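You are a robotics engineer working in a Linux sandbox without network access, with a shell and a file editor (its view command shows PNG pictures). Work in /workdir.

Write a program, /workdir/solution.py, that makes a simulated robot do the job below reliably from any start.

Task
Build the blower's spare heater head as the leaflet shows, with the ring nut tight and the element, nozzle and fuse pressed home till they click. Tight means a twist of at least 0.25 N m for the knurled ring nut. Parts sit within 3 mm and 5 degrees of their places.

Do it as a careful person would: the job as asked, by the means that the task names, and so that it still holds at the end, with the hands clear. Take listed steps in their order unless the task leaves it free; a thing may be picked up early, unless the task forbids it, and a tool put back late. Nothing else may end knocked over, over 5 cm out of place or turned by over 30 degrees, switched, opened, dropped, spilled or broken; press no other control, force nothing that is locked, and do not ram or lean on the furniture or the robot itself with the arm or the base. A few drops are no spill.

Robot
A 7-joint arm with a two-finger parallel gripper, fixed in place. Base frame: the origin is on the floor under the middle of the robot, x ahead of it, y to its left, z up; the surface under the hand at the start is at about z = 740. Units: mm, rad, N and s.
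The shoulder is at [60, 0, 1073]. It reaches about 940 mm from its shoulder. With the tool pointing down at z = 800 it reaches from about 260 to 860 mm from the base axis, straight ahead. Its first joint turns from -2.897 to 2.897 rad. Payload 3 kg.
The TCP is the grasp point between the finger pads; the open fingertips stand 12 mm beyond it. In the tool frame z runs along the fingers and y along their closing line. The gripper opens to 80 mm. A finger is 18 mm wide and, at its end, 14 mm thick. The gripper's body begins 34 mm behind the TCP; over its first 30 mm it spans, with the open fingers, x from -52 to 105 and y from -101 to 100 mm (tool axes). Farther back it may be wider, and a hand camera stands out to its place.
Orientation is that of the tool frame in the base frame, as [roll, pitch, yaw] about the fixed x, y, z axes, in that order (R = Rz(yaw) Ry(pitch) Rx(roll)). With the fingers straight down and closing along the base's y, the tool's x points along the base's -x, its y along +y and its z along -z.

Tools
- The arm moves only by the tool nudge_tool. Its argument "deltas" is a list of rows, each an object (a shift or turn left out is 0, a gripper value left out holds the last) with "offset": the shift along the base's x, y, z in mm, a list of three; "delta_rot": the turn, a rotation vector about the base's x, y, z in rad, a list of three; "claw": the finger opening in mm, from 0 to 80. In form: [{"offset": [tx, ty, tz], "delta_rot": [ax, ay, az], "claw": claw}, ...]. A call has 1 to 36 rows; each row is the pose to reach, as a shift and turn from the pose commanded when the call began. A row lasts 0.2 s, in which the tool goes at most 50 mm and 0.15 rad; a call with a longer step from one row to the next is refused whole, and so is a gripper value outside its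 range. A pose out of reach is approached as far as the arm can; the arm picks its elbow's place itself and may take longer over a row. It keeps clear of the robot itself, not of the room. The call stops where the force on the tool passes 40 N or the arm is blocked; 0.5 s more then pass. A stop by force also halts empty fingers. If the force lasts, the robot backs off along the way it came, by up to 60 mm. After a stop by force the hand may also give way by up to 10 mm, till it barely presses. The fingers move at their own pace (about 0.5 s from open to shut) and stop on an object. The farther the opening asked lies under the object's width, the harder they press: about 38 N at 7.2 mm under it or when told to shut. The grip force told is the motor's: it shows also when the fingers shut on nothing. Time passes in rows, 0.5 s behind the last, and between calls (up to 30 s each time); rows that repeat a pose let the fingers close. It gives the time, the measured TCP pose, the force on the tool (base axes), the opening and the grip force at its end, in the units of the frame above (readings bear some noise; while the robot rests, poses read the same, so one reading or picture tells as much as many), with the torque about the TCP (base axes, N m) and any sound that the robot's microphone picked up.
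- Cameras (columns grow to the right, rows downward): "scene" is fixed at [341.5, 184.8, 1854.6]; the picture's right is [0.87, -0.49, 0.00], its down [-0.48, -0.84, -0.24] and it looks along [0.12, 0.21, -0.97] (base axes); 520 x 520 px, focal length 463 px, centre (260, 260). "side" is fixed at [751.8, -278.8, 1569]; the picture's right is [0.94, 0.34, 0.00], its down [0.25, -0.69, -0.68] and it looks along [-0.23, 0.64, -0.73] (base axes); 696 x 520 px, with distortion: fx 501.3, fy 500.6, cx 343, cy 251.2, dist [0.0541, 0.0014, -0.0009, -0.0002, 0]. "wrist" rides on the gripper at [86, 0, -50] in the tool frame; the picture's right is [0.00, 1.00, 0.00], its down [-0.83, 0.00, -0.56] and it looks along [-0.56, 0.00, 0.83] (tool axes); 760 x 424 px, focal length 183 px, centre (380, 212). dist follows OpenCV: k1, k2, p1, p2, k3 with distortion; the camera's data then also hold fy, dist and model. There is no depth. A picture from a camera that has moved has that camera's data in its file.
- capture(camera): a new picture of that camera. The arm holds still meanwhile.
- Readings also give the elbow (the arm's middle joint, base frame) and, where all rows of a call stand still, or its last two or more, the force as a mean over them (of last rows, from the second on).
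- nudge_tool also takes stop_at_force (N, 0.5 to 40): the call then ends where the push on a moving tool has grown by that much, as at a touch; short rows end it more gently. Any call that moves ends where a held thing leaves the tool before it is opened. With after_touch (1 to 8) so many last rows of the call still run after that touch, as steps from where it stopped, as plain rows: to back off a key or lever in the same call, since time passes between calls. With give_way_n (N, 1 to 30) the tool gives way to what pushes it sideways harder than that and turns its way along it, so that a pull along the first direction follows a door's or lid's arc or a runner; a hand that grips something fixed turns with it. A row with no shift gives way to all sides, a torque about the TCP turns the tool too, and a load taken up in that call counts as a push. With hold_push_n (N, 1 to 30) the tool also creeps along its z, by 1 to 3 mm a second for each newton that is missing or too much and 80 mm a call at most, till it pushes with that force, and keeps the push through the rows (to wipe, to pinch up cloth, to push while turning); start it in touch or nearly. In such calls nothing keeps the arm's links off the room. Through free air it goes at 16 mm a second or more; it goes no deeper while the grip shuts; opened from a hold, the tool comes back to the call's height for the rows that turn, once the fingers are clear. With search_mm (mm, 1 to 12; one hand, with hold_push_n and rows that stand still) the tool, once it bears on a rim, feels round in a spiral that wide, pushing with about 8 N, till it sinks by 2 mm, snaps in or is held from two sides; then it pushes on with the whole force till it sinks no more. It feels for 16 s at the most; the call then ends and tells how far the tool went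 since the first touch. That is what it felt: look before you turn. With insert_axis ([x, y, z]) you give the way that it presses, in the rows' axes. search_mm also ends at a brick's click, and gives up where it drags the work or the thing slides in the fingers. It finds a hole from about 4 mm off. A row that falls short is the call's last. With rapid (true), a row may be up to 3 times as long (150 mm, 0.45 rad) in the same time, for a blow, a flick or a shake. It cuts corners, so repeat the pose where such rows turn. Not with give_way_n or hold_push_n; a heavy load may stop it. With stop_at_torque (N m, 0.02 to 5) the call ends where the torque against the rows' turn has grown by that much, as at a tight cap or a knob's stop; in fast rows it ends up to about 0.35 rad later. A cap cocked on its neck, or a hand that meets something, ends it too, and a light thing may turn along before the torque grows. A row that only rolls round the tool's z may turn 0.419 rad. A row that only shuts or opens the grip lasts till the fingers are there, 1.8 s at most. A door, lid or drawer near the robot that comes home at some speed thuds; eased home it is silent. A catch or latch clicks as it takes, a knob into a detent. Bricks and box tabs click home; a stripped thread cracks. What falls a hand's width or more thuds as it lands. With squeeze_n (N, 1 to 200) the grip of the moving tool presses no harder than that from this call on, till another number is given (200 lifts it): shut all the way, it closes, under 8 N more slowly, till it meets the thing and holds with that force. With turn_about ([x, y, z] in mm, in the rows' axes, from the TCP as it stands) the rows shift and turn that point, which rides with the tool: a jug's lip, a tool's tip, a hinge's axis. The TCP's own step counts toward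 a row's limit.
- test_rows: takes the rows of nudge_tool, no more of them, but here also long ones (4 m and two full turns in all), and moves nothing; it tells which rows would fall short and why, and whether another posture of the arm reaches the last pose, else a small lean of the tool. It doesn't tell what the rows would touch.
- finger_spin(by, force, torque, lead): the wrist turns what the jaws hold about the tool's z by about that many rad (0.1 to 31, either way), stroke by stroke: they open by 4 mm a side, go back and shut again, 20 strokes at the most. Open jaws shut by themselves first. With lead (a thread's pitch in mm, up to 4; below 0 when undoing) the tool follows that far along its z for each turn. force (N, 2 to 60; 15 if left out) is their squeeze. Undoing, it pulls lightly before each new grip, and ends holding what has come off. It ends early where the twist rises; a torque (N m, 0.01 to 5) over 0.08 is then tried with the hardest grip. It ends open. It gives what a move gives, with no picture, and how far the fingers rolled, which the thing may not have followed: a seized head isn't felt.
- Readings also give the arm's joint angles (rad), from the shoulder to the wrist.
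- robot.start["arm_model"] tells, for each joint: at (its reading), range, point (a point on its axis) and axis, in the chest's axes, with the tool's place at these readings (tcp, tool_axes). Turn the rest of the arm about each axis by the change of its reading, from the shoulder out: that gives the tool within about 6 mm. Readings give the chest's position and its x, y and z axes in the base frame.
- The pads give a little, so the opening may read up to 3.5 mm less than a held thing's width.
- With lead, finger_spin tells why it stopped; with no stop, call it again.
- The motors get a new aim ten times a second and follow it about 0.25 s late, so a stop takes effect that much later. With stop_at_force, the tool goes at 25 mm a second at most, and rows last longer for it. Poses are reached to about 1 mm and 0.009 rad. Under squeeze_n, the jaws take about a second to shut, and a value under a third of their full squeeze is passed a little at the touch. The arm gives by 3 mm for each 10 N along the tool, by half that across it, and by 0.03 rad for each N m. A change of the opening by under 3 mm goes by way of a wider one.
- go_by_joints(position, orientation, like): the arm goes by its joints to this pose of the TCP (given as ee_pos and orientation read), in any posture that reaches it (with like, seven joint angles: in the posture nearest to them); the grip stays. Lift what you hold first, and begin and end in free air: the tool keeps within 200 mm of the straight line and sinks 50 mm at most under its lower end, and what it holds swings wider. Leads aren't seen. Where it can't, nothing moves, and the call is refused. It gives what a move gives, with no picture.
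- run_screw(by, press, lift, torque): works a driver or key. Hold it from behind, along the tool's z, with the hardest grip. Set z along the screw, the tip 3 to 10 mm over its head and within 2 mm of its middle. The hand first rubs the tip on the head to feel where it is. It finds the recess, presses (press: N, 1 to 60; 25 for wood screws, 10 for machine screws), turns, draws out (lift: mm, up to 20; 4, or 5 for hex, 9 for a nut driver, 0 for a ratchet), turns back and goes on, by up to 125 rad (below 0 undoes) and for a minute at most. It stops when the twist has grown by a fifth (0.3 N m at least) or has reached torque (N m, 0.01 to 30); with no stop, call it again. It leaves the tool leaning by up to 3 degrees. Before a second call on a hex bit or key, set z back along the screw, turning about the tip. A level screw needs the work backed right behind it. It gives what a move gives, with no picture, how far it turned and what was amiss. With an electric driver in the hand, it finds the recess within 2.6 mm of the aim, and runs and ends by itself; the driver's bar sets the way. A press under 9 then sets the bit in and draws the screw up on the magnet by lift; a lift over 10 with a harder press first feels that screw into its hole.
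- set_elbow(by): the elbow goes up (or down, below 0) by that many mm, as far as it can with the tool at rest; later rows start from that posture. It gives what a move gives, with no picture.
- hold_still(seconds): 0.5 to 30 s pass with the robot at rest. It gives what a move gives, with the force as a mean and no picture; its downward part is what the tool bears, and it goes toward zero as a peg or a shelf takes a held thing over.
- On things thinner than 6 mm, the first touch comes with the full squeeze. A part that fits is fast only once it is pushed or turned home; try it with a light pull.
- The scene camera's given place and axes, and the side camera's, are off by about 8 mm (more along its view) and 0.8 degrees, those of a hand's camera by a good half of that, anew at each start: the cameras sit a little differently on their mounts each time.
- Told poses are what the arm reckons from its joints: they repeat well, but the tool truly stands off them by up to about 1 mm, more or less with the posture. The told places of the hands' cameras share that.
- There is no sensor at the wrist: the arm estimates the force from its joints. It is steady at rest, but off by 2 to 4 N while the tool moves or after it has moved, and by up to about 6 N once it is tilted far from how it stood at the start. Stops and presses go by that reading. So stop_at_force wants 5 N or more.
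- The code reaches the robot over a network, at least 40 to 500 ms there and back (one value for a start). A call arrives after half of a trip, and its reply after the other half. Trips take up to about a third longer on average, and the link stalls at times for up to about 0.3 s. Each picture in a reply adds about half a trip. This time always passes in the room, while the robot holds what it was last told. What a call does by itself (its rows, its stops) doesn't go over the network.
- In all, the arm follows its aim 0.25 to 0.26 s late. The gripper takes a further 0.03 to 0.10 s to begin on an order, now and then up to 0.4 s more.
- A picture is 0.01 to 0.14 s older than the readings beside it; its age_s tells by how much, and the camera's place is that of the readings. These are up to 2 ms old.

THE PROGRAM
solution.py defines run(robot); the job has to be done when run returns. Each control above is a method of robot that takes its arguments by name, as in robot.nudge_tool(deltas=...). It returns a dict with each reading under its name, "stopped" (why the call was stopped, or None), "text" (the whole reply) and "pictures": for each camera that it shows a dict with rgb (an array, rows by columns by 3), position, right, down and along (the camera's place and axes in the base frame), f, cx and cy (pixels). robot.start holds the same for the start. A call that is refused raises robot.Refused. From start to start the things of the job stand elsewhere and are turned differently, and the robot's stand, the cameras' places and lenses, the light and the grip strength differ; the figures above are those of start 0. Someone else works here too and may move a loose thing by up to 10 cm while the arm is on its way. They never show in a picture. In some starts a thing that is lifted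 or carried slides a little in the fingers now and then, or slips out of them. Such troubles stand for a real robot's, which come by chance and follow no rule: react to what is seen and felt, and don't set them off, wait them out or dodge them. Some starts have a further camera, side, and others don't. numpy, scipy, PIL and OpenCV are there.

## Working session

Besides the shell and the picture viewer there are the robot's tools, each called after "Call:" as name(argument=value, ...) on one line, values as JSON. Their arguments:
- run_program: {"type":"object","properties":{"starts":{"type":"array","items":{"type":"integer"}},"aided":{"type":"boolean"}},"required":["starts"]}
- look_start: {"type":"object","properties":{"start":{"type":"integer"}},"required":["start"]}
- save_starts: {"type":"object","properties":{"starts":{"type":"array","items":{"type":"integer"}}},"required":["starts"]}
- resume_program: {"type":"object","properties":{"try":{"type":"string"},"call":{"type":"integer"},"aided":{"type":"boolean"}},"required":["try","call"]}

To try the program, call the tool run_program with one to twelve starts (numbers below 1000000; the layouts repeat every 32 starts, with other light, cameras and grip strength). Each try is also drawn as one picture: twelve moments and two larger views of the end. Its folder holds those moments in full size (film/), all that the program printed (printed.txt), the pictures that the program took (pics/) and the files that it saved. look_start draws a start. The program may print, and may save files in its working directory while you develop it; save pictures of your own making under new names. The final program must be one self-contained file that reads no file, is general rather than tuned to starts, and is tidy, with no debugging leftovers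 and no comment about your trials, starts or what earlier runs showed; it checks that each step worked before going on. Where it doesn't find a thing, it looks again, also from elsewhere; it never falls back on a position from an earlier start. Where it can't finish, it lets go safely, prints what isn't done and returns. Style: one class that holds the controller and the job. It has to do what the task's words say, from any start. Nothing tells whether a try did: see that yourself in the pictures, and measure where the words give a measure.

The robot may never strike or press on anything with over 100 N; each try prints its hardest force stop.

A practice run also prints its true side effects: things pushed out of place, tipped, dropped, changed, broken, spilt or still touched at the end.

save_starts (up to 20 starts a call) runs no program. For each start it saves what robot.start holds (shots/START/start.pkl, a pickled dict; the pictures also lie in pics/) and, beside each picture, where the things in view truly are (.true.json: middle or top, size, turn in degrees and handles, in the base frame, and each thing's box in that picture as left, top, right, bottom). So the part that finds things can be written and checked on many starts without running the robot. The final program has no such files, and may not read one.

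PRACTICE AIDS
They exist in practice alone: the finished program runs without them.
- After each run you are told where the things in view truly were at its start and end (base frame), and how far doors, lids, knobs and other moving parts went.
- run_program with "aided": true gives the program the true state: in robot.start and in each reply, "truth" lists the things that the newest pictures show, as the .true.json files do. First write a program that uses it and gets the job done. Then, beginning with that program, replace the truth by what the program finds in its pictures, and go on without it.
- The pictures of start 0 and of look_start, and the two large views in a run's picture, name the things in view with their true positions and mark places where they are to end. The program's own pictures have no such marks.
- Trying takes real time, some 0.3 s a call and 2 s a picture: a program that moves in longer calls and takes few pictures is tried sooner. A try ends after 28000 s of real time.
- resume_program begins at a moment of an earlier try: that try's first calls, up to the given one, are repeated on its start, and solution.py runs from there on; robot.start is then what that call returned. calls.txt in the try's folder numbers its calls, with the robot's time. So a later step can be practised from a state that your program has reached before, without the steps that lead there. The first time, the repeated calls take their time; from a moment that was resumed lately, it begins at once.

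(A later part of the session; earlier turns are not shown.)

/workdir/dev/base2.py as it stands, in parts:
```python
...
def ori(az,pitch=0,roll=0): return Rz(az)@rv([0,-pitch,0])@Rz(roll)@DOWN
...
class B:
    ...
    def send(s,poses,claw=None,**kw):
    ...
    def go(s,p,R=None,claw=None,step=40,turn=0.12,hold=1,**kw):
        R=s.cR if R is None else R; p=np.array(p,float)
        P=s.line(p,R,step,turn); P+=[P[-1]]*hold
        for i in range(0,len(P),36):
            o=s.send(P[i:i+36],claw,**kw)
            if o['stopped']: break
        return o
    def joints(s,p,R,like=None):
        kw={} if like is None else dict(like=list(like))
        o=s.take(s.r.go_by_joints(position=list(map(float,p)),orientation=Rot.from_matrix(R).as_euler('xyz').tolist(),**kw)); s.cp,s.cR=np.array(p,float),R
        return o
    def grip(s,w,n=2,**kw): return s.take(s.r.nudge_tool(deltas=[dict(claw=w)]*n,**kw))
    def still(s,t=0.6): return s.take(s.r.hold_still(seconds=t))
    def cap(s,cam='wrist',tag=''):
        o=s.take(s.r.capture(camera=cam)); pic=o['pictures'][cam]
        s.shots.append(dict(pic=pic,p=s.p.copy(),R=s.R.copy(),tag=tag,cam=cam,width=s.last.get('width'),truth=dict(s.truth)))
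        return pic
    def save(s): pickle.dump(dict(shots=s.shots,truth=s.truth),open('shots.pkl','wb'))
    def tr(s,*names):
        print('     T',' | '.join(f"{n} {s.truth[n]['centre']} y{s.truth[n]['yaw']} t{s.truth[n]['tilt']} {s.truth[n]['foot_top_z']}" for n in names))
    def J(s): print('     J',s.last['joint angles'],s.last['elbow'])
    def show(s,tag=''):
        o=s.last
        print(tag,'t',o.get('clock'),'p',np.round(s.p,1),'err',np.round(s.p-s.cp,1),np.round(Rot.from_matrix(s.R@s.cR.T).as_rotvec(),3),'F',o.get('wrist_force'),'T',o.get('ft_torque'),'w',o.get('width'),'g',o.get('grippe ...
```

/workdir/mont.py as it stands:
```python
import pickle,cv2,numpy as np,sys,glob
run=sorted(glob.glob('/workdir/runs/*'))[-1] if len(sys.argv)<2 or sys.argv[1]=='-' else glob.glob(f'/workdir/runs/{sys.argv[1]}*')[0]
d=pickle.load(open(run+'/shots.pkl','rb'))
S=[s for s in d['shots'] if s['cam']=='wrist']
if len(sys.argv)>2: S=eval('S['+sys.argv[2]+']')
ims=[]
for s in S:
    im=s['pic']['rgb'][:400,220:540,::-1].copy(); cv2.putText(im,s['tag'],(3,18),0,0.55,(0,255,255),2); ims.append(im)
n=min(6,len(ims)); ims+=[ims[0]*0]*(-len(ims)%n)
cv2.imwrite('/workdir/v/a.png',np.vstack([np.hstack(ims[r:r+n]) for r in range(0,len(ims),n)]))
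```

```bash
cd /workdir; d=$(ls -d runs/* | tail -1); head -12 $d/printed.txt; echo ...; grep -E "^     T|   H|>>" $d/printed.txt | cut -c1-150; tail -16 $d/printed.txt
```

```text
out t 274.6 p [510.2 208.8 823. ] err [ 0.6 -0.2 -1. ] [-0.003 -0.002 -0.002] F [2.6, 3.8, 1.1] T [0.3, 0.19, -0.38] w 80.0 g 0.0
     J [0.892, 0.571, -0.079, 2.295, -1.552, 1.318, -0.284] [216.0, 183.1, 1294.0]
joints t 275.6 p [494.5 222.  850.5] err [0.3 0.2 0.5] [-0.003 -0.002  0.   ] F [1.0, 4.2, 1.5] T [0.36, 0.11, -0.51] w 80.0 g 0.1
     J [0.916, 0.489, -0.054, 2.334, -1.508, 1.347, -0.328] [198.1, 172.8, 1312.9]
out t 276.6 p [508.9 208.4 823.8] err [-0.7 -0.6 -0.2] [-0.004 -0.004 -0.002] F [0.8, 3.9, 0.9] T [0.25, 0.13, -0.21] w 80.0 g 0.1
at t 279.2 p [559.7 167.2 821. ] err [ 0.1 -0.4  0. ] [-0.003 -0.002 -0.002] F [1.6, 4.2, 1.4] T [0.17, 0.28, -0.6] w 80.0 g 0.0
grip t 281.9 p [559.7 167.5 821.1] err [ 0.1 -0.1  0.1] [-0.004 -0.002 -0.001] F [1.5, 4.0, 1.2] T [0.18, 0.22, -0.61] w 57.7 g 9.9
turned None t 284.4 p [563.5 169.7 821.3] err [-0.1  0.3  0.3] [ 0.001  0.007 -0.003] F [0.8, 3.2, 4.6] T [0.81, 0.05, 0.08] w 57.7 g 9.7
     T nut [564.0, 165.0, 818.0] y1.0 t0 [808.0, 829.0] | housing [549.0, 154.0, 778.0] y-178.0 t0 [740.0, 816.0]
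open t 285.4 p [563.5 169.8 821.3] err [-0.1  0.4  0.3] [ 0.    -0.002 -0.002] F [0.6, 2.9, 4.2] T [0.74, -0.01, 0.03] w 75.7 g 0.1
   H [563.37 164.45   0.  ]
grip t 289.9 p [560.  167.7 821.4] err [0.5 0.1 0.4] [0.002 0.003 0.004] F [-0.2, 3.3, 0.3] T [0.08, 0.03, -0.24] w 56.5 g 10.0
...
     T nut [564.0, 165.0, 818.0] y1.0 t0 [808.0, 829.0] | housing [549.0, 154.0, 778.0] y-178.0 t0 [740.0, 816.0]
   H [563.37 164.45   0.  ]
     T nut [564.0, 165.0, 818.0] y-47.0 t0 [807.0, 828.0] | housing [549.0, 154.0, 778.0] y-178.0 t0 [740.0, 816.0]
   H [563.36 164.7    0.  ]
     T nut [564.0, 165.0, 818.0] y-98.0 t0 [807.0, 828.0] | housing [549.0, 154.0, 778.0] y-178.0 t0 [740.0, 816.0]
   H [563.41 164.67   0.  ]
     T nut [564.0, 165.0, 817.0] y-150.0 t0 [807.0, 828.0] | housing [549.0, 154.0, 778.0] y-178.0 t0 [740.0, 816.0]
   H [563.36 164.67   0.  ]
     T nut [564.0, 165.0, 817.0] y162.0 t0 [806.0, 828.0] | housing [549.0, 154.0, 778.0] y-178.0 t0 [740.0, 816.0]
   H [563.4  164.57   0.  ]
     T nut [564.0, 165.0, 817.0] y111.0 t0 [806.0, 827.0] | housing [549.0, 154.0, 778.0] y-178.0 t0 [740.0, 816.0]
   H [563.36 164.55   0.  ]
     T nut [564.0, 165.0, 816.0] y60.0 t0 [806.0, 827.0] | housing [549.0, 154.0, 778.0] y-178.0 t0 [740.0, 816.0]
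   H [563.41 164.57   0.  ]
     T nut [564.0, 165.0, 816.0] y12.0 t0 [806.0, 827.0] | housing [549.0, 154.0, 778.0] y-178.0 t0 [740.0, 816.0]
   H [563.41 164.53   0.  ]
     T nut [564.0, 165.0, 816.0] y-39.0 t0 [805.0, 826.0] | housing [549.0, 154.0, 778.0] y-178.0 t0 [740.0, 816.0]
   H [563.42 164.57   0.  ]
     T nut [564.0, 165.0, 816.0] y-90.0 t0 [805.0, 826.0] | housing [549.0, 154.0, 778.0] y-178.0 t0 [740.0, 816.0]
   H [563.47 164.58   0.  ]
     T nut [564.0, 165.0, 815.0] y-140.0 t0 [805.0, 826.0] | housing [549.0, 154.0, 778.0] y-178.0 t0 [740.0, 816.0]
   H [563.46 164.6    0.  ]
     T nut [564.0, 165.0, 815.0] y169.0 t0 [805.0, 826.0] | housing [549.0, 154.0, 778.0] y-178.0 t0 [740.0, 816.0]
   H [563.46 164.65   0.  ]
     T nut [564.0, 165.0, 815.0] y117.0 t0 [804.0, 825.0] | housing [549.0, 154.0, 778.0] y-178.0 t0 [740.0, 816.0]
   H [563.39 164.77   0.  ]
     T nut [564.0, 165.0, 814.0] y72.0 t0 [804.0, 825.0] | housing [549.0, 154.0, 778.0] y-178.0 t0 [740.0, 816.0]
   H [563.39 164.77   0.  ]
     T nut [564.0, 165.0, 814.0] y61.0 t0 [804.0, 825.0] | housing [549.0, 154.0, 778.0] y-179.0 t0 [740.0, 816.0]
   H [563.39 164.76   0.  ]
     T nut [564.0, 165.0, 814.0] y57.0 t0 [804.0, 825.0] | housing [549.0, 155.0, 778.0] y-179.0 t0 [740.0, 816.0]
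   H [563.53 164.67   0.  ]
     T nut [564.0, 165.0, 814.0] y55.0 t0 [804.0, 825.0] | housing [549.0, 155.0, 778.0] y179.0 t0 [740.0, 816.0]
   H [563.6  164.72   0.  ]
   H [563.39 164.77   0.  ]
grip t 394.3 p [560.1 167.5 817.4] err [ 0.6 -0.5  0.4] [0.001 0.001 0.002] F [0.8, 5.2, 1.0] T [0.3, 0.2, -0.52] w 57.1 g 10.0
turned None t 397.3 p [563.5 169.2 817.5] err [ 0.  -0.6  0.5] [0.    0.003 0.004] F [-1.9, 0.4, 9.3] T [0.88, 0.19, 0.19] w 57.7 g 12.1
     T nut [564.0, 165.0, 814.0] y61.0 t0 [804.0, 825.0] | housing [549.0, 154.0, 778.0] y-179.0 t0 [740.0, 816.0]
open t 398.7 p [563.5 169.2 817.4] err [ 0.  -0.6  0.4] [0.    0.003 0.005] F [0.2, 2.2, 5.4] T [0.96, 0.09, -0.06] w 75.7 g 0.0
   H [563.39 164.76   0.  ]
grip t 403.2 p [560.5 167.3 816.9] err [ 1.  -0.6 -0.1] [-0.001 -0.004  0.   ] F [1.5, 4.4, 0.7] T [0.23, 0.19, -0.55] w 56.8 g 9.6
turned None t 405.7 p [563.8 170.5 817.4] err [0.3 0.7 0.4] [-0.002  0.001  0.008] F [-0.6, 3.7, 4.7] T [0.84, -0.06, 0.18] w 57.7 g 12.0
     T nut [564.0, 165.0, 814.0] y57.0 t0 [804.0, 825.0] | housing [549.0, 155.0, 778.0] y-179.0 t0 [740.0, 816.0]
open t 406.5 p [563.6 169.4 817.2] err [ 0.1 -0.4  0.2] [-0.002  0.001  0.001] F [2.0, 2.5, 4.7] T [0.86, -0.03, -0.28] w 75.7 g 0.1
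   H [563.53 164.67   0.  ]
grip t 411.0 p [560.  167.8 817.1] err [ 0.3 -0.1  0.1] [-0.002 -0.     0.001] F [2.2, 3.8, 0.7] T [0.19, 0.14, -0.48] w 57.4 g 9.9
turned None t 414.4 p [563.7 169.  816.9] err [ 0.1 -0.7 -0.1] [ 0.003 -0.001  0.01 ] F [-0.1, 0.1, 4.9] T [0.89, -0.03, 0.13] w 57.4 g 13.4
     T nut [564.0, 165.0, 814.0] y55.0 t0 [804.0, 825.0] | housing [549.0, 155.0, 778.0] y179.0 t0 [740.0, 816.0]
open t 415.4 p [564.  169.2 816.8] err [ 0.4 -0.5 -0.2] [ 0.003 -0.001  0.   ] F [2.3, 1.1, 4.4] T [0.94, 0.02, -0.17] w 75.4 g 0.0
   H [563.6  164.72   0.  ]
```

```bash
cd /workdir; tail -3 runs/013_start1/calls.txt; cat > dev/e10.py <<'EOF'
def run(robot):
    b=B(robot); T=b.truth
    H=np.array([563.6,164.7,0])
    th=np.radians(78)
    def pose(beta,back,z): 
        return H+[np.cos(beta)*back,np.sin(beta)*back,z],ori(beta,-th)
    def arc(b0,b1,back,z,claw=None,step=0.12,hold=1,**kw):
        n=int(np.ceil(abs(b1-b0)/step))
        return b.send([pose(t,back,z) for t in list(np.linspace(b0,b1,n+1)[1:])+[b1]*hold],claw,**kw)
    b.cp,b.cR=pose(1.55,5,817)
    arc(1.55,2.45,5,817); b.show('back')
    be=2.45
    for press in (0,3,6):
        b.go(*pose(be,5,818)); b.show('free')
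        b.grip(0,n=1,squeeze_n=200); b.show('grip')
        b.go(*pose(be,5,818-press)); b.show('press %d'%press)
        for k in range(5):
            arc(be,be-0.03,5,818-press); be-=0.03; b.show('turn'); b.tr('nut','housing')
        b.still(0.6); b.show('still')
        b.go(*pose(be,5,818)); b.show('unpress')
        b.grip(76,n=1); b.still(0.6); b.show('open'); b.tr('nut','housing')
    b.go(*pose(be,80,830),claw=80); b.go(*pose(be,110,1000))
    b.go([520,200,1060],ori(1.0,-0.3)); b.go([480,-200,1000],ori(-0.5))
    b.cap(tag='nozzle'); c=np.array(T['nozzle']['centre']); R=ori(-0.5)
    b.go([c[0],c[1],830],R); b.go([c[0],c[1],761],R,step=6,stop_at_force=6); b.show('at nozzle'); b.cap(tag='at')
    b.grip(0,n=1); b.show('gripped'); b.tr('nozzle'); b.cap(tag='gripped')
    b.go([c[0],c[1],1000]); b.tr('nozzle'); b.show('up')
    R=ori(0.3)
    b.go(H+[0,0,1000],R); b.go(H+[0,0,975],R,step=8); b.cap(tag='over'); b.show('over'); b.tr('nozzle','guard'); b.cap('side')
    for k in range(22):
        o=b.go(b.cp-[0,0,1.5],hold=1); b.show('down'); b.tr('nozzle','guard')
        if 'snap' in o['text'] or o['stopped']: break
    b.go(b.cp-[0,0,1.5],hold=1); b.show('down'); b.tr('nozzle','guard')
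    b.go(b.cp+[0,0,6],step=2); b.show('pull'); b.tr('nozzle','guard')
    b.go(b.p); b.grip(70,n=1); b.show('open'); b.tr('nozzle','guard','housing'); b.cap(tag='released')
    b.go(H+[0,0,1030]); b.cap(tag='above')
    b.save()
EOF
cat dev/base2.py dev/e10.py > solution.py
```

```text
235 415.4 s nudge_tool
236 415.6 s capture
237 415.8 s capture
```

Call:
resume_program(try="013_start1", call=235, aided=true)

```text
start 1: the program ran to its end; ended at 521 s after 81 calls; force stops 0; side effects: hh guard is still touched; picture: runs/014_start1/film.png
truly, at the start (base frame, mm): heater housing middle [549.0, 154.0, 778.0], turned -178.0 degrees; mica sleeve middle [551.0, 264.0, 785.0], turned -81.0 degrees; diffuser disc middle [533.0, 483.0, 755.0], turned 172.0 degrees; ribbed guard middle [508.0, -103.0, 800.0], turned -165.0 degrees; heating element middle [624.0, 360.0, 810.0], turned -82.0 degrees; knurled ring nut middle [589.0, -41.0, 750.0], turned 79.0 degrees; copper nozzle middle [469.0, -295.0, 766.0], turned -73.0 degrees; thermal fuse middle [474.0, 18.0, 760.0], turned -76.0 degrees
truly, at the end (base frame, mm): heater housing middle [554.0, 155.0, 853.0], turned 180.0 degrees; ribbed guard middle [565.0, 164.0, 952.0], turned -138.0 degrees; knurled ring nut middle [568.0, 164.0, 890.0], turned 52.0 degrees; copper nozzle middle [409.0, -256.0, 766.0], turned -72.0 degrees; thermal fuse middle [474.0, 18.0, 760.0], turned -76.0 degrees; element board middle [572.0, 403.0, 757.0], turned -82.0 degrees; heater leaflet middle [907.0, 351.0, 873.0], turned -85.0 degrees
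.6 -0.4] [ 0.003  0.001 -0.003] F [0.9, 1.1, 0.3] T [0.09, -0.01, 0.17] w 0.0 g 25.0
     T nozzle [409.0, -256.0, 766.0] y-72.0 t0 [740.0, 792.0] | guard [563.0, 165.0, 876.0] y-139.0 t0 [816.0, 937.0]
down t 503.4 p [564.4 164.  949.9] err [ 0.8 -0.7  0.4] [ 0.003  0.001 -0.003] F [1.0, 1.0, 0.4] T [0.1, 0.0, 0.11] w 0.0 g 25.4
     T nozzle [409.0, -256.0, 766.0] y-72.0 t0 [740.0, 792.0] | guard [563.0, 165.0, 876.0] y-139.0 t0 [816.0, 937.0]
down t 504.6 p [564.4 164.  947.7] err [ 0.8 -0.7 -0.3] [ 0.003  0.001 -0.003] F [1.3, 1.1, 1.1] T [0.09, 0.04, 0.11] w 0.0 g 26.3
     T nozzle [409.0, -256.0, 766.0] y-72.0 t0 [740.0, 792.0] | guard [563.0, 165.0, 876.0] y-139.0 t0 [816.0, 937.0]
down t 505.7 p [564.3 163.9 946.9] err [ 0.7 -0.8  0.4] [ 0.003  0.001 -0.003] F [0.8, 0.7, 1.0] T [0.07, 0.03, 0.15] w 0.0 g 26.4
     T nozzle [409.0, -256.0, 766.0] y-72.0 t0 [740.0, 792.0] | guard [563.0, 165.0, 876.0] y-139.0 t0 [816.0, 937.0]
down t 506.7 p [564.3 164.  944.9] err [ 0.7 -0.7 -0.1] [ 0.003  0.001 -0.003] F [0.0, 0.8, 1.1] T [0.05, 0.04, 0.27] w 0.0 g 26.0
     T nozzle [409.0, -256.0, 766.0] y-72.0 t0 [740.0, 792.0] | guard [563.0, 165.0, 876.0] y-139.0 t0 [816.0, 937.0]
down t 507.8 p [564.  164.1 943.8] err [ 0.4 -0.6  0.3] [ 0.003  0.001 -0.003] F [0.5, 1.0, 1.2] T [0.08, 0.08, 0.22] w 0.0 g 25.9
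     T nozzle [409.0, -256.0, 766.0] y-72.0 t0 [740.0, 792.0] | guard [563.0, 165.0, 876.0] y-139.0 t0 [816.0, 937.0]
down t 508.9 p [563.9 164.1 942.6] err [ 0.3 -0.6  0.6] [ 0.003  0.001 -0.003] F [1.0, 1.1, 1.7] T [0.1, 0.05, 0.18] w 0.0 g 25.9
     T nozzle [409.0, -256.0, 766.0] y-72.0 t0 [740.0, 792.0] | guard [563.0, 165.0, 876.0] y-139.0 t0 [816.0, 937.0]
down t 509.9 p [564.2 163.9 940. ] err [ 0.6 -0.8 -0.5] [ 0.003  0.001 -0.003] F [0.8, 1.5, 1.4] T [0.01, 0.06, 0.2] w 0.0 g 25.8
     T nozzle [409.0, -256.0, 766.0] y-72.0 t0 [740.0, 792.0] | guard [563.0, 165.0, 876.0] y-139.0 t0 [816.0, 937.0]
pull t 511.4 p [564.1 164.  946.2] err [ 0.5 -0.7 -0.3] [ 0.003  0.001 -0.003] F [0.9, 1.2, -0.1] T [0.01, 0.07, 0.03] w 0.0 g 26.3
     T nozzle [409.0, -256.0, 766.0] y-72.0 t0 [740.0, 792.0] | guard [563.0, 165.0, 876.0] y-139.0 t0 [816.0, 937.0]
open t 518.4 p [563.9 165.3 946. ] err [-0.2  1.3 -0.2] [ 0.004 -0.001 -0.003] F [-0.7, 6.5, 0.1] T [0.03, -0.06, -0.05] w 5.5 g 0.1
     T nozzle [409.0, -256.0, 766.0] y-72.0 t0 [740.0, 792.0] | guard [563.0, 165.0, 876.0] y-139.0 t0 [816.0, 937.0] | housing [549.0, 155.0, 778.0] y180.0 t0 [740.0, 816.0]
```

```bash
cd /workdir; d=$(ls -d runs/* | tail -1); cat $d/printed.txt | cut -c1-170; python3 mont.py
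```

```text
back t 417.9 p [559.9 167.6 816.7] err [ 0.2 -0.3 -0.3] [0.001 0.003 0.003] F [1.5, 5.0, 1.2] T [0.26, 0.15, -0.56] w 75.4 g 0.0
free t 418.9 p [559.9 167.6 817.8] err [ 0.2 -0.3 -0.2] [ 0.001  0.003 -0.001] F [1.7, 4.7, 1.3] T [0.31, 0.23, -0.52] w 75.4 g 0.2
grip t 420.5 p [560.1 168.  817.8] err [ 0.4  0.1 -0.2] [-0.     0.001  0.   ] F [2.1, 4.6, 1.8] T [0.37, 0.28, -0.58] w 57.1 g 33.0
press 0 t 421.6 p [560.1 168.  817.8] err [ 0.4  0.1 -0.2] [-0.     0.    -0.001] F [2.1, 4.6, 1.6] T [0.28, 0.26, -0.56] w 57.1 g 32.7
turn t 422.6 p [560.2 168.  817.8] err [ 0.4 -0.  -0.2] [-0.     0.001  0.021] F [1.2, 3.3, 2.4] T [0.34, 0.2, 0.13] w 57.1 g 33.3
     T nut [564.0, 165.0, 814.0] y55.0 t0 [804.0, 825.0] | housing [549.0, 155.0, 778.0] y180.0 t0 [740.0, 816.0]
turn t 423.6 p [559.3 168.5 817.6] err [-0.6  0.4 -0.4] [-0.001  0.001  0.013] F [-1.1, 5.1, 1.8] T [0.35, 0.15, 0.0] w 56.8 g 32.0
     T nut [564.0, 165.0, 814.0] y55.0 t0 [804.0, 825.0] | housing [549.0, 155.0, 778.0] y180.0 t0 [740.0, 816.0]
turn t 424.7 p [559.2 169.4 817.7] err [-0.9  1.2 -0.3] [-0.001  0.001  0.017] F [-1.8, 5.5, 1.4] T [0.3, 0.14, 0.03] w 56.5 g 30.8
     T nut [564.0, 165.0, 814.0] y55.0 t0 [804.0, 825.0] | housing [549.0, 155.0, 778.0] y180.0 t0 [740.0, 816.0]
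turn t 425.7 p [558.5 170.2 817.6] err [-1.7  1.9 -0.4] [ 0.     0.002 -0.003] F [-5.3, 6.8, 2.6] T [0.46, 0.17, -0.34] w 56.0 g 30.0
     T nut [564.0, 165.0, 814.0] y55.0 t0 [804.0, 825.0] | housing [549.0, 155.0, 778.0] y180.0 t0 [740.0, 816.0]
turn t 426.8 p [559.  169.9 817.6] err [-1.3  1.5 -0.4] [0.002 0.003 0.004] F [-1.8, 7.3, 2.2] T [0.47, 0.12, -0.28] w 56.0 g 29.4
     T nut [564.0, 165.0, 814.0] y55.0 t0 [804.0, 825.0] | housing [549.0, 155.0, 778.0] y180.0 t0 [740.0, 816.0]
still t 428.0 p [558.9 169.9 817.6] err [-1.4  1.5 -0.4] [0.002 0.003 0.004] F [-1.8, 6.8, 1.9] T [0.6, 0.08, -0.13] w 56.0 g 29.4
unpress t 429.1 p [558.9 169.9 817.6] err [-1.4  1.5 -0.4] [0.002 0.003 0.006] F [-1.7, 7.0, 2.0] T [0.56, 0.19, -0.22] w 56.0 g 29.0
open t 431.8 p [558.9 169.9 817.6] err [-1.4  1.5 -0.4] [0.002 0.003 0.005] F [1.6, 3.9, 1.2] T [0.51, 0.13, -0.42] w 76.0 g 0.0
     T nut [564.0, 165.0, 814.0] y55.0 t0 [804.0, 825.0] | housing [549.0, 155.0, 778.0] y180.0 t0 [740.0, 816.0]
free t 432.9 p [558.9 169.9 817.6] err [-1.4  1.5 -0.4] [0.002 0.003 0.004] F [1.8, 4.0, 1.4] T [0.5, 0.15, -0.43] w 76.0 g 0.1
grip t 434.4 p [558.9 169.9 817.6] err [-1.4  1.5 -0.4] [0.002 0.003 0.004] F [1.8, 3.6, 1.4] T [0.61, 0.22, -0.31] w 55.7 g 33.4
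press 3 t 435.4 p [558.9 169.9 817.6] err [-1.4  1.5  2.6] [0.002 0.003 0.004] F [-3.7, 6.7, 11.4] T [0.41, 0.25, -0.48] w 55.7 g 33.0
turn t 436.5 p [559.4 169.6 817.6] err [-1.   1.1  2.6] [-0.001  0.003  0.016] F [-4.5, 4.7, 11.5] T [0.42, 0.35, -0.01] w 55.7 g 32.8
     T nut [564.0, 165.0, 814.0] y55.0 t0 [804.0, 825.0] | housing [549.0, 155.0, 778.0] y180.0 t0 [740.0, 816.0]
turn t 437.6 p [559.8 169.3 817.6] err [-0.7  0.7  2.6] [-0.002  0.003  0.023] F [-4.0, 2.9, 11.0] T [0.33, 0.2, 0.57] w 55.7 g 32.5
     T nut [564.0, 165.0, 814.0] y55.0 t0 [804.0, 825.0] | housing [549.0, 155.0, 778.0] y180.0 t0 [740.0, 816.0]
turn t 438.6 p [560.3 169.3 817.6] err [-0.3  0.6  2.6] [-0.004  0.004  0.031] F [-4.9, 2.1, 10.9] T [0.41, 0.28, 0.59] w 55.7 g 32.8
     T nut [564.0, 165.0, 814.0] y54.0 t0 [804.0, 825.0] | housing [549.0, 155.0, 778.0] y180.0 t0 [740.0, 816.0]
turn t 439.7 p [560.6 169.1 817.5] err [-0.1  0.3  2.5] [-0.004  0.006  0.031] F [-4.4, 2.5, 11.8] T [0.45, 0.37, 0.7] w 55.7 g 33.4
     T nut [564.0, 165.0, 814.0] y53.0 t0 [804.0, 825.0] | housing [549.0, 155.0, 778.0] y180.0 t0 [740.0, 816.0]
turn t 440.7 p [560.7 169.2 817.3] err [-0.2  0.3  2.3] [-0.001  0.002  0.033] F [-3.0, 2.6, 12.0] T [0.23, 0.26, 0.89] w 56.0 g 33.2
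     T nut [564.0, 165.0, 814.0] y53.0 t0 [804.0, 825.0] | housing [549.0, 155.0, 778.0] y180.0 t0 [740.0, 816.0]
still t 442.0 p [560.8 169.2 817.3] err [-0.1  0.3  2.3] [-0.002  0.001  0.03 ] F [-2.6, 3.2, 12.0] T [0.26, 0.21, 0.54] w 56.0 g 32.9
unpress t 443.0 p [560.8 169.2 817.3] err [-0.1  0.3 -0.7] [-0.001  0.001  0.028] F [-3.2, 4.0, 3.8] T [0.18, 0.17, 0.49] w 56.0 g 32.9
open t 445.4 p [561.6 168.1 818.3] err [ 0.7 -0.8  0.3] [-0.001  0.002  0.001] F [-0.6, 3.2, 2.1] T [0.45, 0.11, -0.05] w 76.0 g 0.0
     T nut [564.0, 165.0, 814.0] y53.0 t0 [804.0, 825.0] | housing [549.0, 155.0, 778.0] y180.0 t0 [740.0, 816.0]
free t 446.4 p [561.6 168.1 818.3] err [ 0.7 -0.8  0.3] [-0.001  0.002  0.001] F [-0.7, 3.1, 2.2] T [0.47, 0.09, -0.04] w 76.0 g 0.0
grip t 448.0 p [561.6 168.  818.3] err [ 0.7 -0.9  0.3] [-0.001  0.002  0.001] F [-0.4, 3.1, 2.5] T [0.46, 0.19, -0.06] w 56.3 g 33.0
press 6 t 449.0 p [561.6 168.  818.3] err [ 0.7 -0.9  6.3] [-0.004 -0.001  0.003] F [-4.9, 1.3, 20.4] T [0.43, 0.24, 0.1] w 56.3 g 32.7
turn t 450.1 p [561.6 168.1 818. ] err [ 0.6 -0.9  6. ] [-0.009 -0.006  0.023] F [-4.1, -0.9, 19.8] T [0.4, 0.26, 0.72] w 56.3 g 32.9
     T nut [564.0, 165.0, 814.0] y52.0 t0 [804.0, 825.0] | housing [549.0, 155.0, 778.0] y180.0 t0 [740.0, 816.0]
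turn t 451.1 p [561.9 168.  817.5] err [ 0.8 -1.   5.5] [-0.005 -0.003  0.024] F [-3.6, -1.4, 22.2] T [0.49, 0.26, 0.8] w 56.5 g 32.9
     T nut [564.0, 165.0, 814.0] y52.0 t0 [804.0, 825.0] | housing [549.0, 155.0, 778.0] y179.0 t0 [740.0, 816.0]
turn t 452.2 p [561.8 168.1 816.7] err [ 0.5 -1.   4.7] [-0.001 -0.001  0.018] F [-1.6, -0.3, 18.0] T [0.47, 0.2, 0.49] w 56.8 g 33.3
     T nut [564.0, 165.0, 814.0] y52.0 t0 [804.0, 825.0] | housing [549.0, 155.0, 778.0] y179.0 t0 [740.0, 816.0]
turn t 453.2 p [561.9 168.2 816.2] err [ 0.5 -1.   4.2] [-0.    -0.003  0.018] F [-1.7, -0.6, 15.0] T [0.63, 0.15, 0.32] w 57.1 g 32.7
     T nut [564.0, 165.0, 814.0] y52.0 t0 [804.0, 825.0] | housing [549.0, 155.0, 778.0] y179.0 t0 [740.0, 816.0]
turn t 454.3 p [562.  168.  815.8] err [ 0.5 -1.2  3.8] [0.    0.001 0.021] F [-1.5, -1.1, 13.9] T [0.82, 0.11, 0.66] w 57.1 g 33.0
     T nut [564.0, 165.0, 814.0] y52.0 t0 [804.0, 825.0] | housing [549.0, 155.0, 778.0] y179.0 t0 [740.0, 816.0]
still t 455.6 p [562.1 168.  815.8] err [ 0.6 -1.2  3.8] [0.   0.   0.02] F [-1.0, -0.9, 14.1] T [0.8, 0.28, 0.43] w 57.1 g 32.4
unpress t 456.6 p [562.1 168.  815.8] err [ 0.6 -1.2 -2.2] [0.    0.001 0.016] F [2.2, -1.0, 2.3] T [0.93, -0.11, 0.58] w 57.1 g 32.9
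open t 459.0 p [561.5 168.8 818.2] err [-0.  -0.4  0.2] [-0.001  0.    -0.002] F [0.8, 2.0, 3.1] T [0.67, 0.12, -0.23] w 76.0 g 0.0
     T nut [564.0, 165.0, 814.0] y52.0 t0 [804.0, 825.0] | housing [549.0, 155.0, 778.0] y179.0 t0 [740.0, 816.0]
at nozzle t 476.3 p [ 469.6 -295.3  761.4] err [ 0.6 -0.3  0.4] [ 0.001 -0.001  0.001] F [1.5, 1.0, 1.1] T [-0.04, 0.07, 0.18] w 80.0 g 0.1
gripped t 477.7 p [ 469.5 -295.3  761.5] err [ 0.5 -0.3  0.5] [ 0.001 -0.001  0.001] F [1.4, 1.2, 1.0] T [-0.06, 0.09, 0.18] w 0.0 g 25.3
     T nozzle [409.0, -256.0, 766.0] y-72.0 t0 [740.0, 792.0]
     T nozzle [409.0, -256.0, 766.0] y-72.0 t0 [740.0, 792.0]
up t 480.0 p [ 468.6 -295.  1000.2] err [-0.4  0.   0.2] [ 0.003 -0.002  0.   ] F [1.1, 0.6, -1.0] T [-0.04, 0.05, 0.04] w 0.0 g 26.0
over t 485.0 p [564.3 164.8 974.9] err [ 0.7  0.1 -0.1] [ 0.003  0.001 -0.003] F [1.1, 1.6, 0.0] T [-0.14, 0.06, 0.06] w 0.0 g 25.8
     T nozzle [409.0, -256.0, 766.0] y-72.0 t0 [740.0, 792.0] | guard [563.0, 165.0, 876.0] y-139.0 t0 [816.0, 937.0]
down t 486.6 p [564.3 164.7 973.9] err [0.7 0.  0.4] [ 0.003  0.001 -0.003] F [0.6, 1.9, -0.4] T [-0.15, 0.09, 0.02] w 0.0 g 26.1
     T nozzle [409.0, -256.0, 766.0] y-72.0 t0 [740.0, 792.0] | guard [563.0, 165.0, 876.0] y-139.0 t0 [816.0, 937.0]
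down t 487.6 p [564.2 164.8 971.5] err [ 0.6  0.1 -0.5] [ 0.003  0.001 -0.003] F [0.8, 1.6, 0.4] T [-0.13, 0.06, 0.07] w 0.0 g 25.3
     T nozzle [409.0, -256.0, 766.0] y-72.0 t0 [740.0, 792.0] | guard [563.0, 165.0, 876.0] y-139.0 t0 [816.0, 937.0]
down t 488.7 p [564.1 164.7 970.5] err [0.5 0.  0. ] [ 0.003  0.001 -0.003] F [0.7, 1.3, 0.5] T [-0.07, 0.1, 0.06] w 0.0 g 26.2
     T nozzle [409.0, -256.0, 766.0] y-72.0 t0 [740.0, 792.0] | guard [563.0, 165.0, 876.0] y-139.0 t0 [816.0, 937.0]
down t 489.7 p [564.3 164.8 968.4] err [ 0.7  0.1 -0.6] [ 0.003  0.001 -0.003] F [0.3, 1.7, 0.9] T [-0.07, 0.04, 0.1] w 0.0 g 25.3
     T nozzle [409.0, -256.0, 766.0] y-72.0 t0 [740.0, 792.0] | guard [563.0, 165.0, 876.0] y-139.0 t0 [816.0, 937.0]
down t 490.8 p [564.3 164.6 967.2] err [ 0.7 -0.1 -0.3] [ 0.003  0.001 -0.003] F [0.2, 0.9, 0.8] T [0.01, 0.05, 0.1] w 0.0 g 25.9
     T nozzle [409.0, -256.0, 766.0] y-72.0 t0 [740.0, 792.0] | guard [563.0, 165.0, 876.0] y-139.0 t0 [816.0, 937.0]
down t 491.9 p [564.1 164.6 966.4] err [ 0.5 -0.1  0.4] [ 0.003  0.001 -0.003] F [0.5, 1.3, 1.1] T [-0.1, 0.06, 0.17] w 0.0 g 25.7
     T nozzle [409.0, -256.0, 766.0] y-72.0 t0 [740.0, 792.0] | guard [563.0, 165.0, 876.0] y-139.0 t0 [816.0, 937.0]
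down t 492.9 p [564.1 164.8 963.9] err [ 0.5  0.1 -0.6] [ 0.003  0.001 -0.003] F [0.4, 1.1, 1.3] T [0.08, -0.01, 0.25] w 0.0 g 25.7
     T nozzle [409.0, -256.0, 766.0] y-72.0 t0 [740.0, 792.0] | guard [563.0, 165.0, 876.0] y-139.0 t0 [816.0, 937.0]
down t 493.9 p [564.1 164.7 963. ] err [0.5 0.  0. ] [ 0.003  0.001 -0.003] F [0.6, 1.2, 1.0] T [0.02, 0.03, 0.33] w 0.0 g 25.7
     T nozzle [409.0, -256.0, 766.0] y-72.0 t0 [740.0, 792.0] | guard [563.0, 165.0, 876.0] y-139.0 t0 [816.0, 937.0]
down t 495.0 p [564.  164.8 962.1] err [0.4 0.1 0.6] [ 0.003  0.001 -0.003] F [0.9, 1.3, 1.1] T [-0.01, 0.07, 0.32] w 0.0 g 25.8
     T nozzle [409.0, -256.0, 766.0] y-72.0 t0 [740.0, 792.0] | guard [563.0, 165.0, 876.0] y-139.0 t0 [816.0, 937.0]
down t 496.1 p [564.2 164.8 959.6] err [ 0.6  0.1 -0.4] [ 0.003  0.001 -0.003] F [0.4, 1.4, 1.0] T [-0.08, 0.01, 0.36] w 0.0 g 25.5
     T nozzle [409.0, -256.0, 766.0] y-72.0 t0 [740.0, 792.0] | guard [563.0, 165.0, 876.0] y-139.0 t0 [816.0, 937.0]
down t 497.1 p [564.  165.  958.4] err [ 0.4  0.3 -0.1] [ 0.003  0.001 -0.003] F [0.6, 1.2, 1.3] T [-0.13, 0.08, 0.31] w 0.0 g 25.5
     T nozzle [409.0, -256.0, 766.0] y-72.0 t0 [740.0, 792.0] | guard [563.0, 165.0, 876.0] y-139.0 t0 [816.0, 937.0]
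down t 498.1 p [564.1 163.8 957.2] err [ 0.5 -0.9  0.2] [ 0.003  0.001 -0.003] F [0.8, 1.3, 0.5] T [-0.08, 0.14, 0.21] w 0.0 g 25.5
     T nozzle [409.0, -256.0, 766.0] y-72.0 t0 [740.0, 792.0] | guard [563.0, 165.0, 876.0] y-139.0 t0 [816.0, 937.0]
down t 499.2 p [564.  163.8 955.1] err [ 0.4 -0.9 -0.4] [ 0.003  0.001 -0.003] F [0.4, 0.5, 0.3] T [0.03, -0.04, 0.18] w 0.0 g 26.1
     T nozzle [409.0, -256.0, 766.0] y-72.0 t0 [740.0, 792.0] | guard [563.0, 165.0, 876.0] y-139.0 t0 [816.0, 937.0]
down t 500.3 p [564.  164.1 953.9] err [ 0.4 -0.6 -0.1] [ 0.003  0.001 -0.003] F [0.5, 0.4, 0.2] T [0.05, -0.08, 0.18] w 0.0 g 25.4
     T nozzle [409.0, -256.0, 766.0] y-72.0 t0 [740.0, 792.0] | guard [563.0, 165.0, 876.0] y-139.0 t0 [816.0, 937.0]
down t 501.3 p [564.1 163.9 952.9] err [ 0.5 -0.8  0.4] [ 0.003  0.001 -0.003] F [1.0, 0.5, 0.3] T [-0.03, -0.05, 0.14] w 0.0 g 24.9
     T nozzle [409.0, -256.0, 766.0] y-72.0 t0 [740.0, 792.0] | guard [563.0, 165.0, 876.0] y-139.0 t0 [816.0, 937.0]
down t 502.4 p [564.3 164.1 950.6] err [ 0.7 -0.6 -0.4] [ 0.003  0.001 -0.003] F [0.9, 1.1, 0.3] T [0.09, -0.01, 0.17] w 0.0 g 25.0
     T nozzle [409.0, -256.0, 766.0] y-72.0 t0 [740.0, 792.0] | guard [563.0, 165.0, 876.0] y-139.0 t0 [816.0, 937.0]
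down t 503.4 p [564.4 164.  949.9] err [ 0.8 -0.7  0.4] [ 0.003  0.001 -0.003] F [1.0, 1.0, 0.4] T [0.1, 0.0, 0.11] w 0.0 g 25.4
     T nozzle [409.0, -256.0, 766.0] y-72.0 t0 [740.0, 792.0] | guard [563.0, 165.0, 876.0] y-139.0 t0 [816.0, 937.0]
down t 504.6 p [564.4 164.  947.7] err [ 0.8 -0.7 -0.3] [ 0.003  0.001 -0.003] F [1.3, 1.1, 1.1] T [0.09, 0.04, 0.11] w 0.0 g 26.3
     T nozzle [409.0, -256.0, 766.0] y-72.0 t0 [740.0, 792.0] | guard [563.0, 165.0, 876.0] y-139.0 t0 [816.0, 937.0]
down t 505.7 p [564.3 163.9 946.9] err [ 0.7 -0.8  0.4] [ 0.003  0.001 -0.003] F [0.8, 0.7, 1.0] T [0.07, 0.03, 0.15] w 0.0 g 26.4
     T nozzle [409.0, -256.0, 766.0] y-72.0 t0 [740.0, 792.0] | guard [563.0, 165.0, 876.0] y-139.0 t0 [816.0, 937.0]
down t 506.7 p [564.3 164.  944.9] err [ 0.7 -0.7 -0.1] [ 0.003  0.001 -0.003] F [0.0, 0.8, 1.1] T [0.05, 0.04, 0.27] w 0.0 g 26.0
     T nozzle [409.0, -256.0, 766.0] y-72.0 t0 [740.0, 792.0] | guard [563.0, 165.0, 876.0] y-139.0 t0 [816.0, 937.0]
down t 507.8 p [564.  164.1 943.8] err [ 0.4 -0.6  0.3] [ 0.003  0.001 -0.003] F [0.5, 1.0, 1.2] T [0.08, 0.08, 0.22] w 0.0 g 25.9
     T nozzle [409.0, -256.0, 766.0] y-72.0 t0 [740.0, 792.0] | guard [563.0, 165.0, 876.0] y-139.0 t0 [816.0, 937.0]
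down t 508.9 p [563.9 164.1 942.6] err [ 0.3 -0.6  0.6] [ 0.003  0.001 -0.003] F [1.0, 1.1, 1.7] T [0.1, 0.05, 0.18] w 0.0 g 25.9
     T nozzle [409.0, -256.0, 766.0] y-72.0 t0 [740.0, 792.0] | guard [563.0, 165.0, 876.0] y-139.0 t0 [816.0, 937.0]
down t 509.9 p [564.2 163.9 940. ] err [ 0.6 -0.8 -0.5] [ 0.003  0.001 -0.003] F [0.8, 1.5, 1.4] T [0.01, 0.06, 0.2] w 0.0 g 25.8
     T nozzle [409.0, -256.0, 766.0] y-72.0 t0 [740.0, 792.0] | guard [563.0, 165.0, 876.0] y-139.0 t0 [816.0, 937.0]
pull t 511.4 p [564.1 164.  946.2] err [ 0.5 -0.7 -0.3] [ 0.003  0.001 -0.003] F [0.9, 1.2, -0.1] T [0.01, 0.07, 0.03] w 0.0 g 26.3
     T nozzle [409.0, -256.0, 766.0] y-72.0 t0 [740.0, 792.0] | guard [563.0, 165.0, 876.0] y-139.0 t0 [816.0, 937.0]
open t 518.4 p [563.9 165.3 946. ] err [-0.2  1.3 -0.2] [ 0.004 -0.001 -0.003] F [-0.7, 6.5, 0.1] T [0.03, -0.06, -0.05] w 5.5 g 0.1
     T nozzle [409.0, -256.0, 766.0] y-72.0 t0 [740.0, 792.0] | guard [563.0, 165.0, 876.0] y-139.0 t0 [816.0, 937.0] | housing [549.0, 155.0, 778.0] y180.0 t0 [740.0, 81
```

View /workdir/v/a.png

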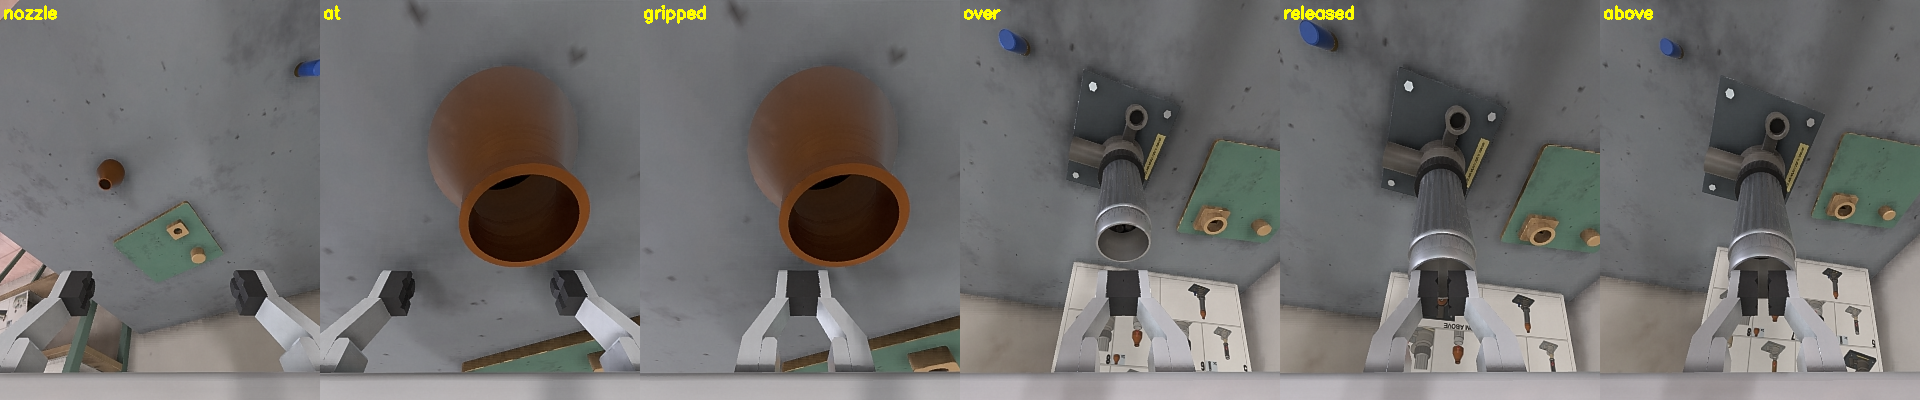

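```bash
cd /workdir; awk '$2>455 && $2<480' runs/014_start1/calls.txt; cat > dev/e11.py <<'EOF'
def run(robot):
    b=B(robot); T=b.truth
    H=np.array([563.6,164.7,0])
    R=ori(-0.5)
    b.go([469,-295,900],R); b.cap(tag='nozzle'); c=np.array(T['nozzle']['centre'])
    b.joints([c[0],c[1],860],R,like=b.last['joint angles']); b.cap(tag='hover'); b.tr('nozzle')
    b.go([c[0],c[1],800],R); b.go([c[0],c[1],761],R,step=6,stop_at_force=6); b.show('at nozzle'); b.cap(tag='at')
    b.grip(0,n=1); b.show('gripped'); b.tr('nozzle'); b.cap(tag='gripped')
    b.go([c[0],c[1],1000]); b.tr('nozzle'); b.show('up')
    R=ori(0.3)
    b.go(H+[0,0,1000],R); b.go(H+[0,0,975],R,step=8); b.cap(tag='over'); b.show('over'); b.tr('nozzle','guard'); b.cap('side')
    b.go(H+[0,0,961],step=3)
    for k in range(16):
        o=b.go(b.cp-[0,0,2],hold=1); b.show('down'); b.tr('nozzle')
        if 'snap' in o['text'] or o['stopped']: break
    b.go(b.cp-[0,0,1.5],hold=1); b.show('down'); b.tr('nozzle','guard')
    b.go(b.p+[0,0,2],step=2); b.show('pull'); b.tr('nozzle','guard')
    b.go(b.p); b.grip(70,n=1); b.show('open'); b.tr('nozzle','guard','housing'); b.cap(tag='released')
    b.go(H+[0,0,1030]); b.cap(tag='above')
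    th=np.radians(50); R=ori(0.6,-th)
    c=np.array(T['fuse']['centre'])
    b.go([520,0,1030],ori(0.3,-0.3)); b.go([c[0],c[1],880],R,claw=40); b.cap(tag='fuse'); b.tr('fuse'); c=np.array(T['fuse']['centre'])
    b.go([c[0],c[1],820],R); b.cap(tag='fuse'); b.tr('fuse')
    if np.linalg.norm(c-T['fuse']['centre'])>3:
        c=np.array(T['fuse']['centre']); b.go([c[0],c[1],820],R)
    b.go([c[0],c[1],777],R,step=6,stop_at_force=6); b.cap(tag='at fuse')
    b.grip(0,n=1); b.show('gripped'); b.tr('fuse'); b.cap(tag='gripped')
    b.go([c[0],c[1],860]); b.tr('fuse','housing'); b.show('up'); b.J()
    b.save()
EOF
cat dev/base2.py dev/e11.py > solution.py
```

```text
269 455.6 s hold_still
270 456.6 s nudge_tool
271 457.7 s nudge_tool
272 459.0 s hold_still
273 460.2 s nudge_tool
274 462.1 s nudge_tool
275 466.8 s nudge_tool
276 470.6 s nudge_tool
277 470.8 s capture
278 472.7 s nudge_tool
279 476.3 s nudge_tool
280 476.4 s capture
281 477.7 s nudge_tool
282 477.9 s capture
```

Call:
resume_program(try="014_start1", call=276, aided=true)

```text
start 1: the program ran to its end; ended at 527 s after 49 calls; force stops 4, the hardest at 60 N; side effects: hh guard is still touched; picture: runs/015_start1/film.png
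truly, at the start (base frame, mm): heater housing middle [549.0, 154.0, 778.0], turned -178.0 degrees; mica sleeve middle [551.0, 264.0, 785.0], turned -81.0 degrees; diffuser disc middle [533.0, 483.0, 755.0], turned 172.0 degrees; ribbed guard middle [508.0, -103.0, 800.0], turned -165.0 degrees; heating element middle [624.0, 360.0, 810.0], turned -82.0 degrees; knurled ring nut middle [589.0, -41.0, 750.0], turned 79.0 degrees; copper nozzle middle [469.0, -295.0, 766.0], turned -73.0 degrees; thermal fuse middle [474.0, 18.0, 760.0], turned -76.0 degrees
truly, at the end (base frame, mm): heater housing middle [509.0, 29.0, 789.0], turned -175.0 degrees; ribbed guard middle [538.0, 38.0, 884.0], turned -133.0 degrees; knurled ring nut middle [528.0, 39.0, 823.0], turned 58.0 degrees; copper nozzle middle [409.0, -256.0, 766.0], turned -72.0 degrees; thermal fuse middle [477.0, 44.0, 748.0], turned -16.0 degrees; guard board middle [687.0, -290.0, 755.0], turned -84.0 degrees; element board middle [572.0, 403.0, 757.0], turned -82.0 degrees
2
     T nozzle [409.0, -256.0, 766.0] y-72.0 t0 [740.0, 792.0]
down t 505.2 p [563.9 164.6 930.5] err [ 0.3 -0.1  1.5] [ 0.001 -0.002 -0.001] F [0.0, 1.4, 3.3] T [-0.07, 0.02, 0.17] w 0.0 g 25.3
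     T nozzle [409.0, -256.0, 766.0] y-72.0 t0 [740.0, 792.0]
down t 506.2 p [563.9 164.6 930.5] err [ 0.3 -0.1  3. ] [ 0.001 -0.001 -0.003] F [-1.8, 0.9, 6.6] T [-0.11, 0.01, 0.14] w 0.0 g 25.4
     T nozzle [409.0, -256.0, 766.0] y-72.0 t0 [740.0, 792.0] | guard [563.0, 165.0, 876.0] y-139.0 t0 [816.0, 937.0]
pull t 507.7 p [564.  164.7 932.8] err [0.1 0.1 0.3] [ 0.002  0.    -0.001] F [0.8, 1.5, -0.1] T [0.02, 0.05, 0.04] w 0.0 g 25.9
     T nozzle [409.0, -256.0, 766.0] y-72.0 t0 [740.0, 792.0] | guard [563.0, 165.0, 876.0] y-139.0 t0 [816.0, 937.0]
open t 514.4 p [563.3 165.3 932.6] err [-0.7  0.6 -0.2] [ 0.     0.    -0.003] F [-1.1, 4.5, 0.3] T [0.01, 0.13, 0.0] w 4.6 g 0.1
     T nozzle [409.0, -256.0, 766.0] y-72.0 t0 [740.0, 792.0] | guard [563.0, 165.0, 876.0] y-139.0 t0 [816.0, 937.0] | housing [549.0, 155.0, 778.0] y179.0 t0 [740.0, 816.0]
   >> ['stopped in row 6: the force on the tool passed its limit at 42 N (the readings are from after the stop); the commanded pose is now the measured one']
     T fuse [477.0, 21.0, 761.0] y-75.0 t13 [739.0, 783.0]
   >> ['stopped in row 2: the force on the tool passed its limit at 54 N (the readings are from after the stop); the commanded pose is now the measured one']
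     T fuse [475.0, 28.0, 749.0] y-26.0 t86 [737.0, 761.0]
   >> ['heard: pop', 'stopped in row 3: the force on the tool passed its limit at 40 N (the readings are from after the stop); the commanded pose is now the measured one']
   >> ["stopped in row 2: the force on the tool changed by as much as was asked; the commanded pose now lies on the row's line, as far along as the tool got"]
gripped t 525.3 p [503.3  17.  930.4] err [8.4 4.3 0.7] [0.004 0.019 0.049] F [3.0, 0.5, 4.4] T [0.38, -0.07, 0.07] w 0.0 g 26.0
     T fuse [477.0, 44.0, 748.0] y-17.0 t90 [738.0, 757.0]
   >> ['stopped in row 2: the force on the tool passed its limit at 60 N (the readings are from after the stop); the commanded pose is now the measured one']
     T fuse [477.0, 44.0, 748.0] y-16.0 t90 [739.0, 757.0] | housing [509.0, 29.0, 789.0] y-175.0 t9 [738.0, 840.0]
up t 526.5 p [507.9  22.7 926.6] err [13.5  9.6 -1.3] [ 0.018 -0.031  0.044] F [2.8, -0.5, 6.5] T [0.38, -0.25, 0.05] w 0.0 g 0.0
     J [0.478, 0.223, -0.344, 2.164, -0.173, 1.295, -0.293] [202.1, 43.0, 1364.1]
```

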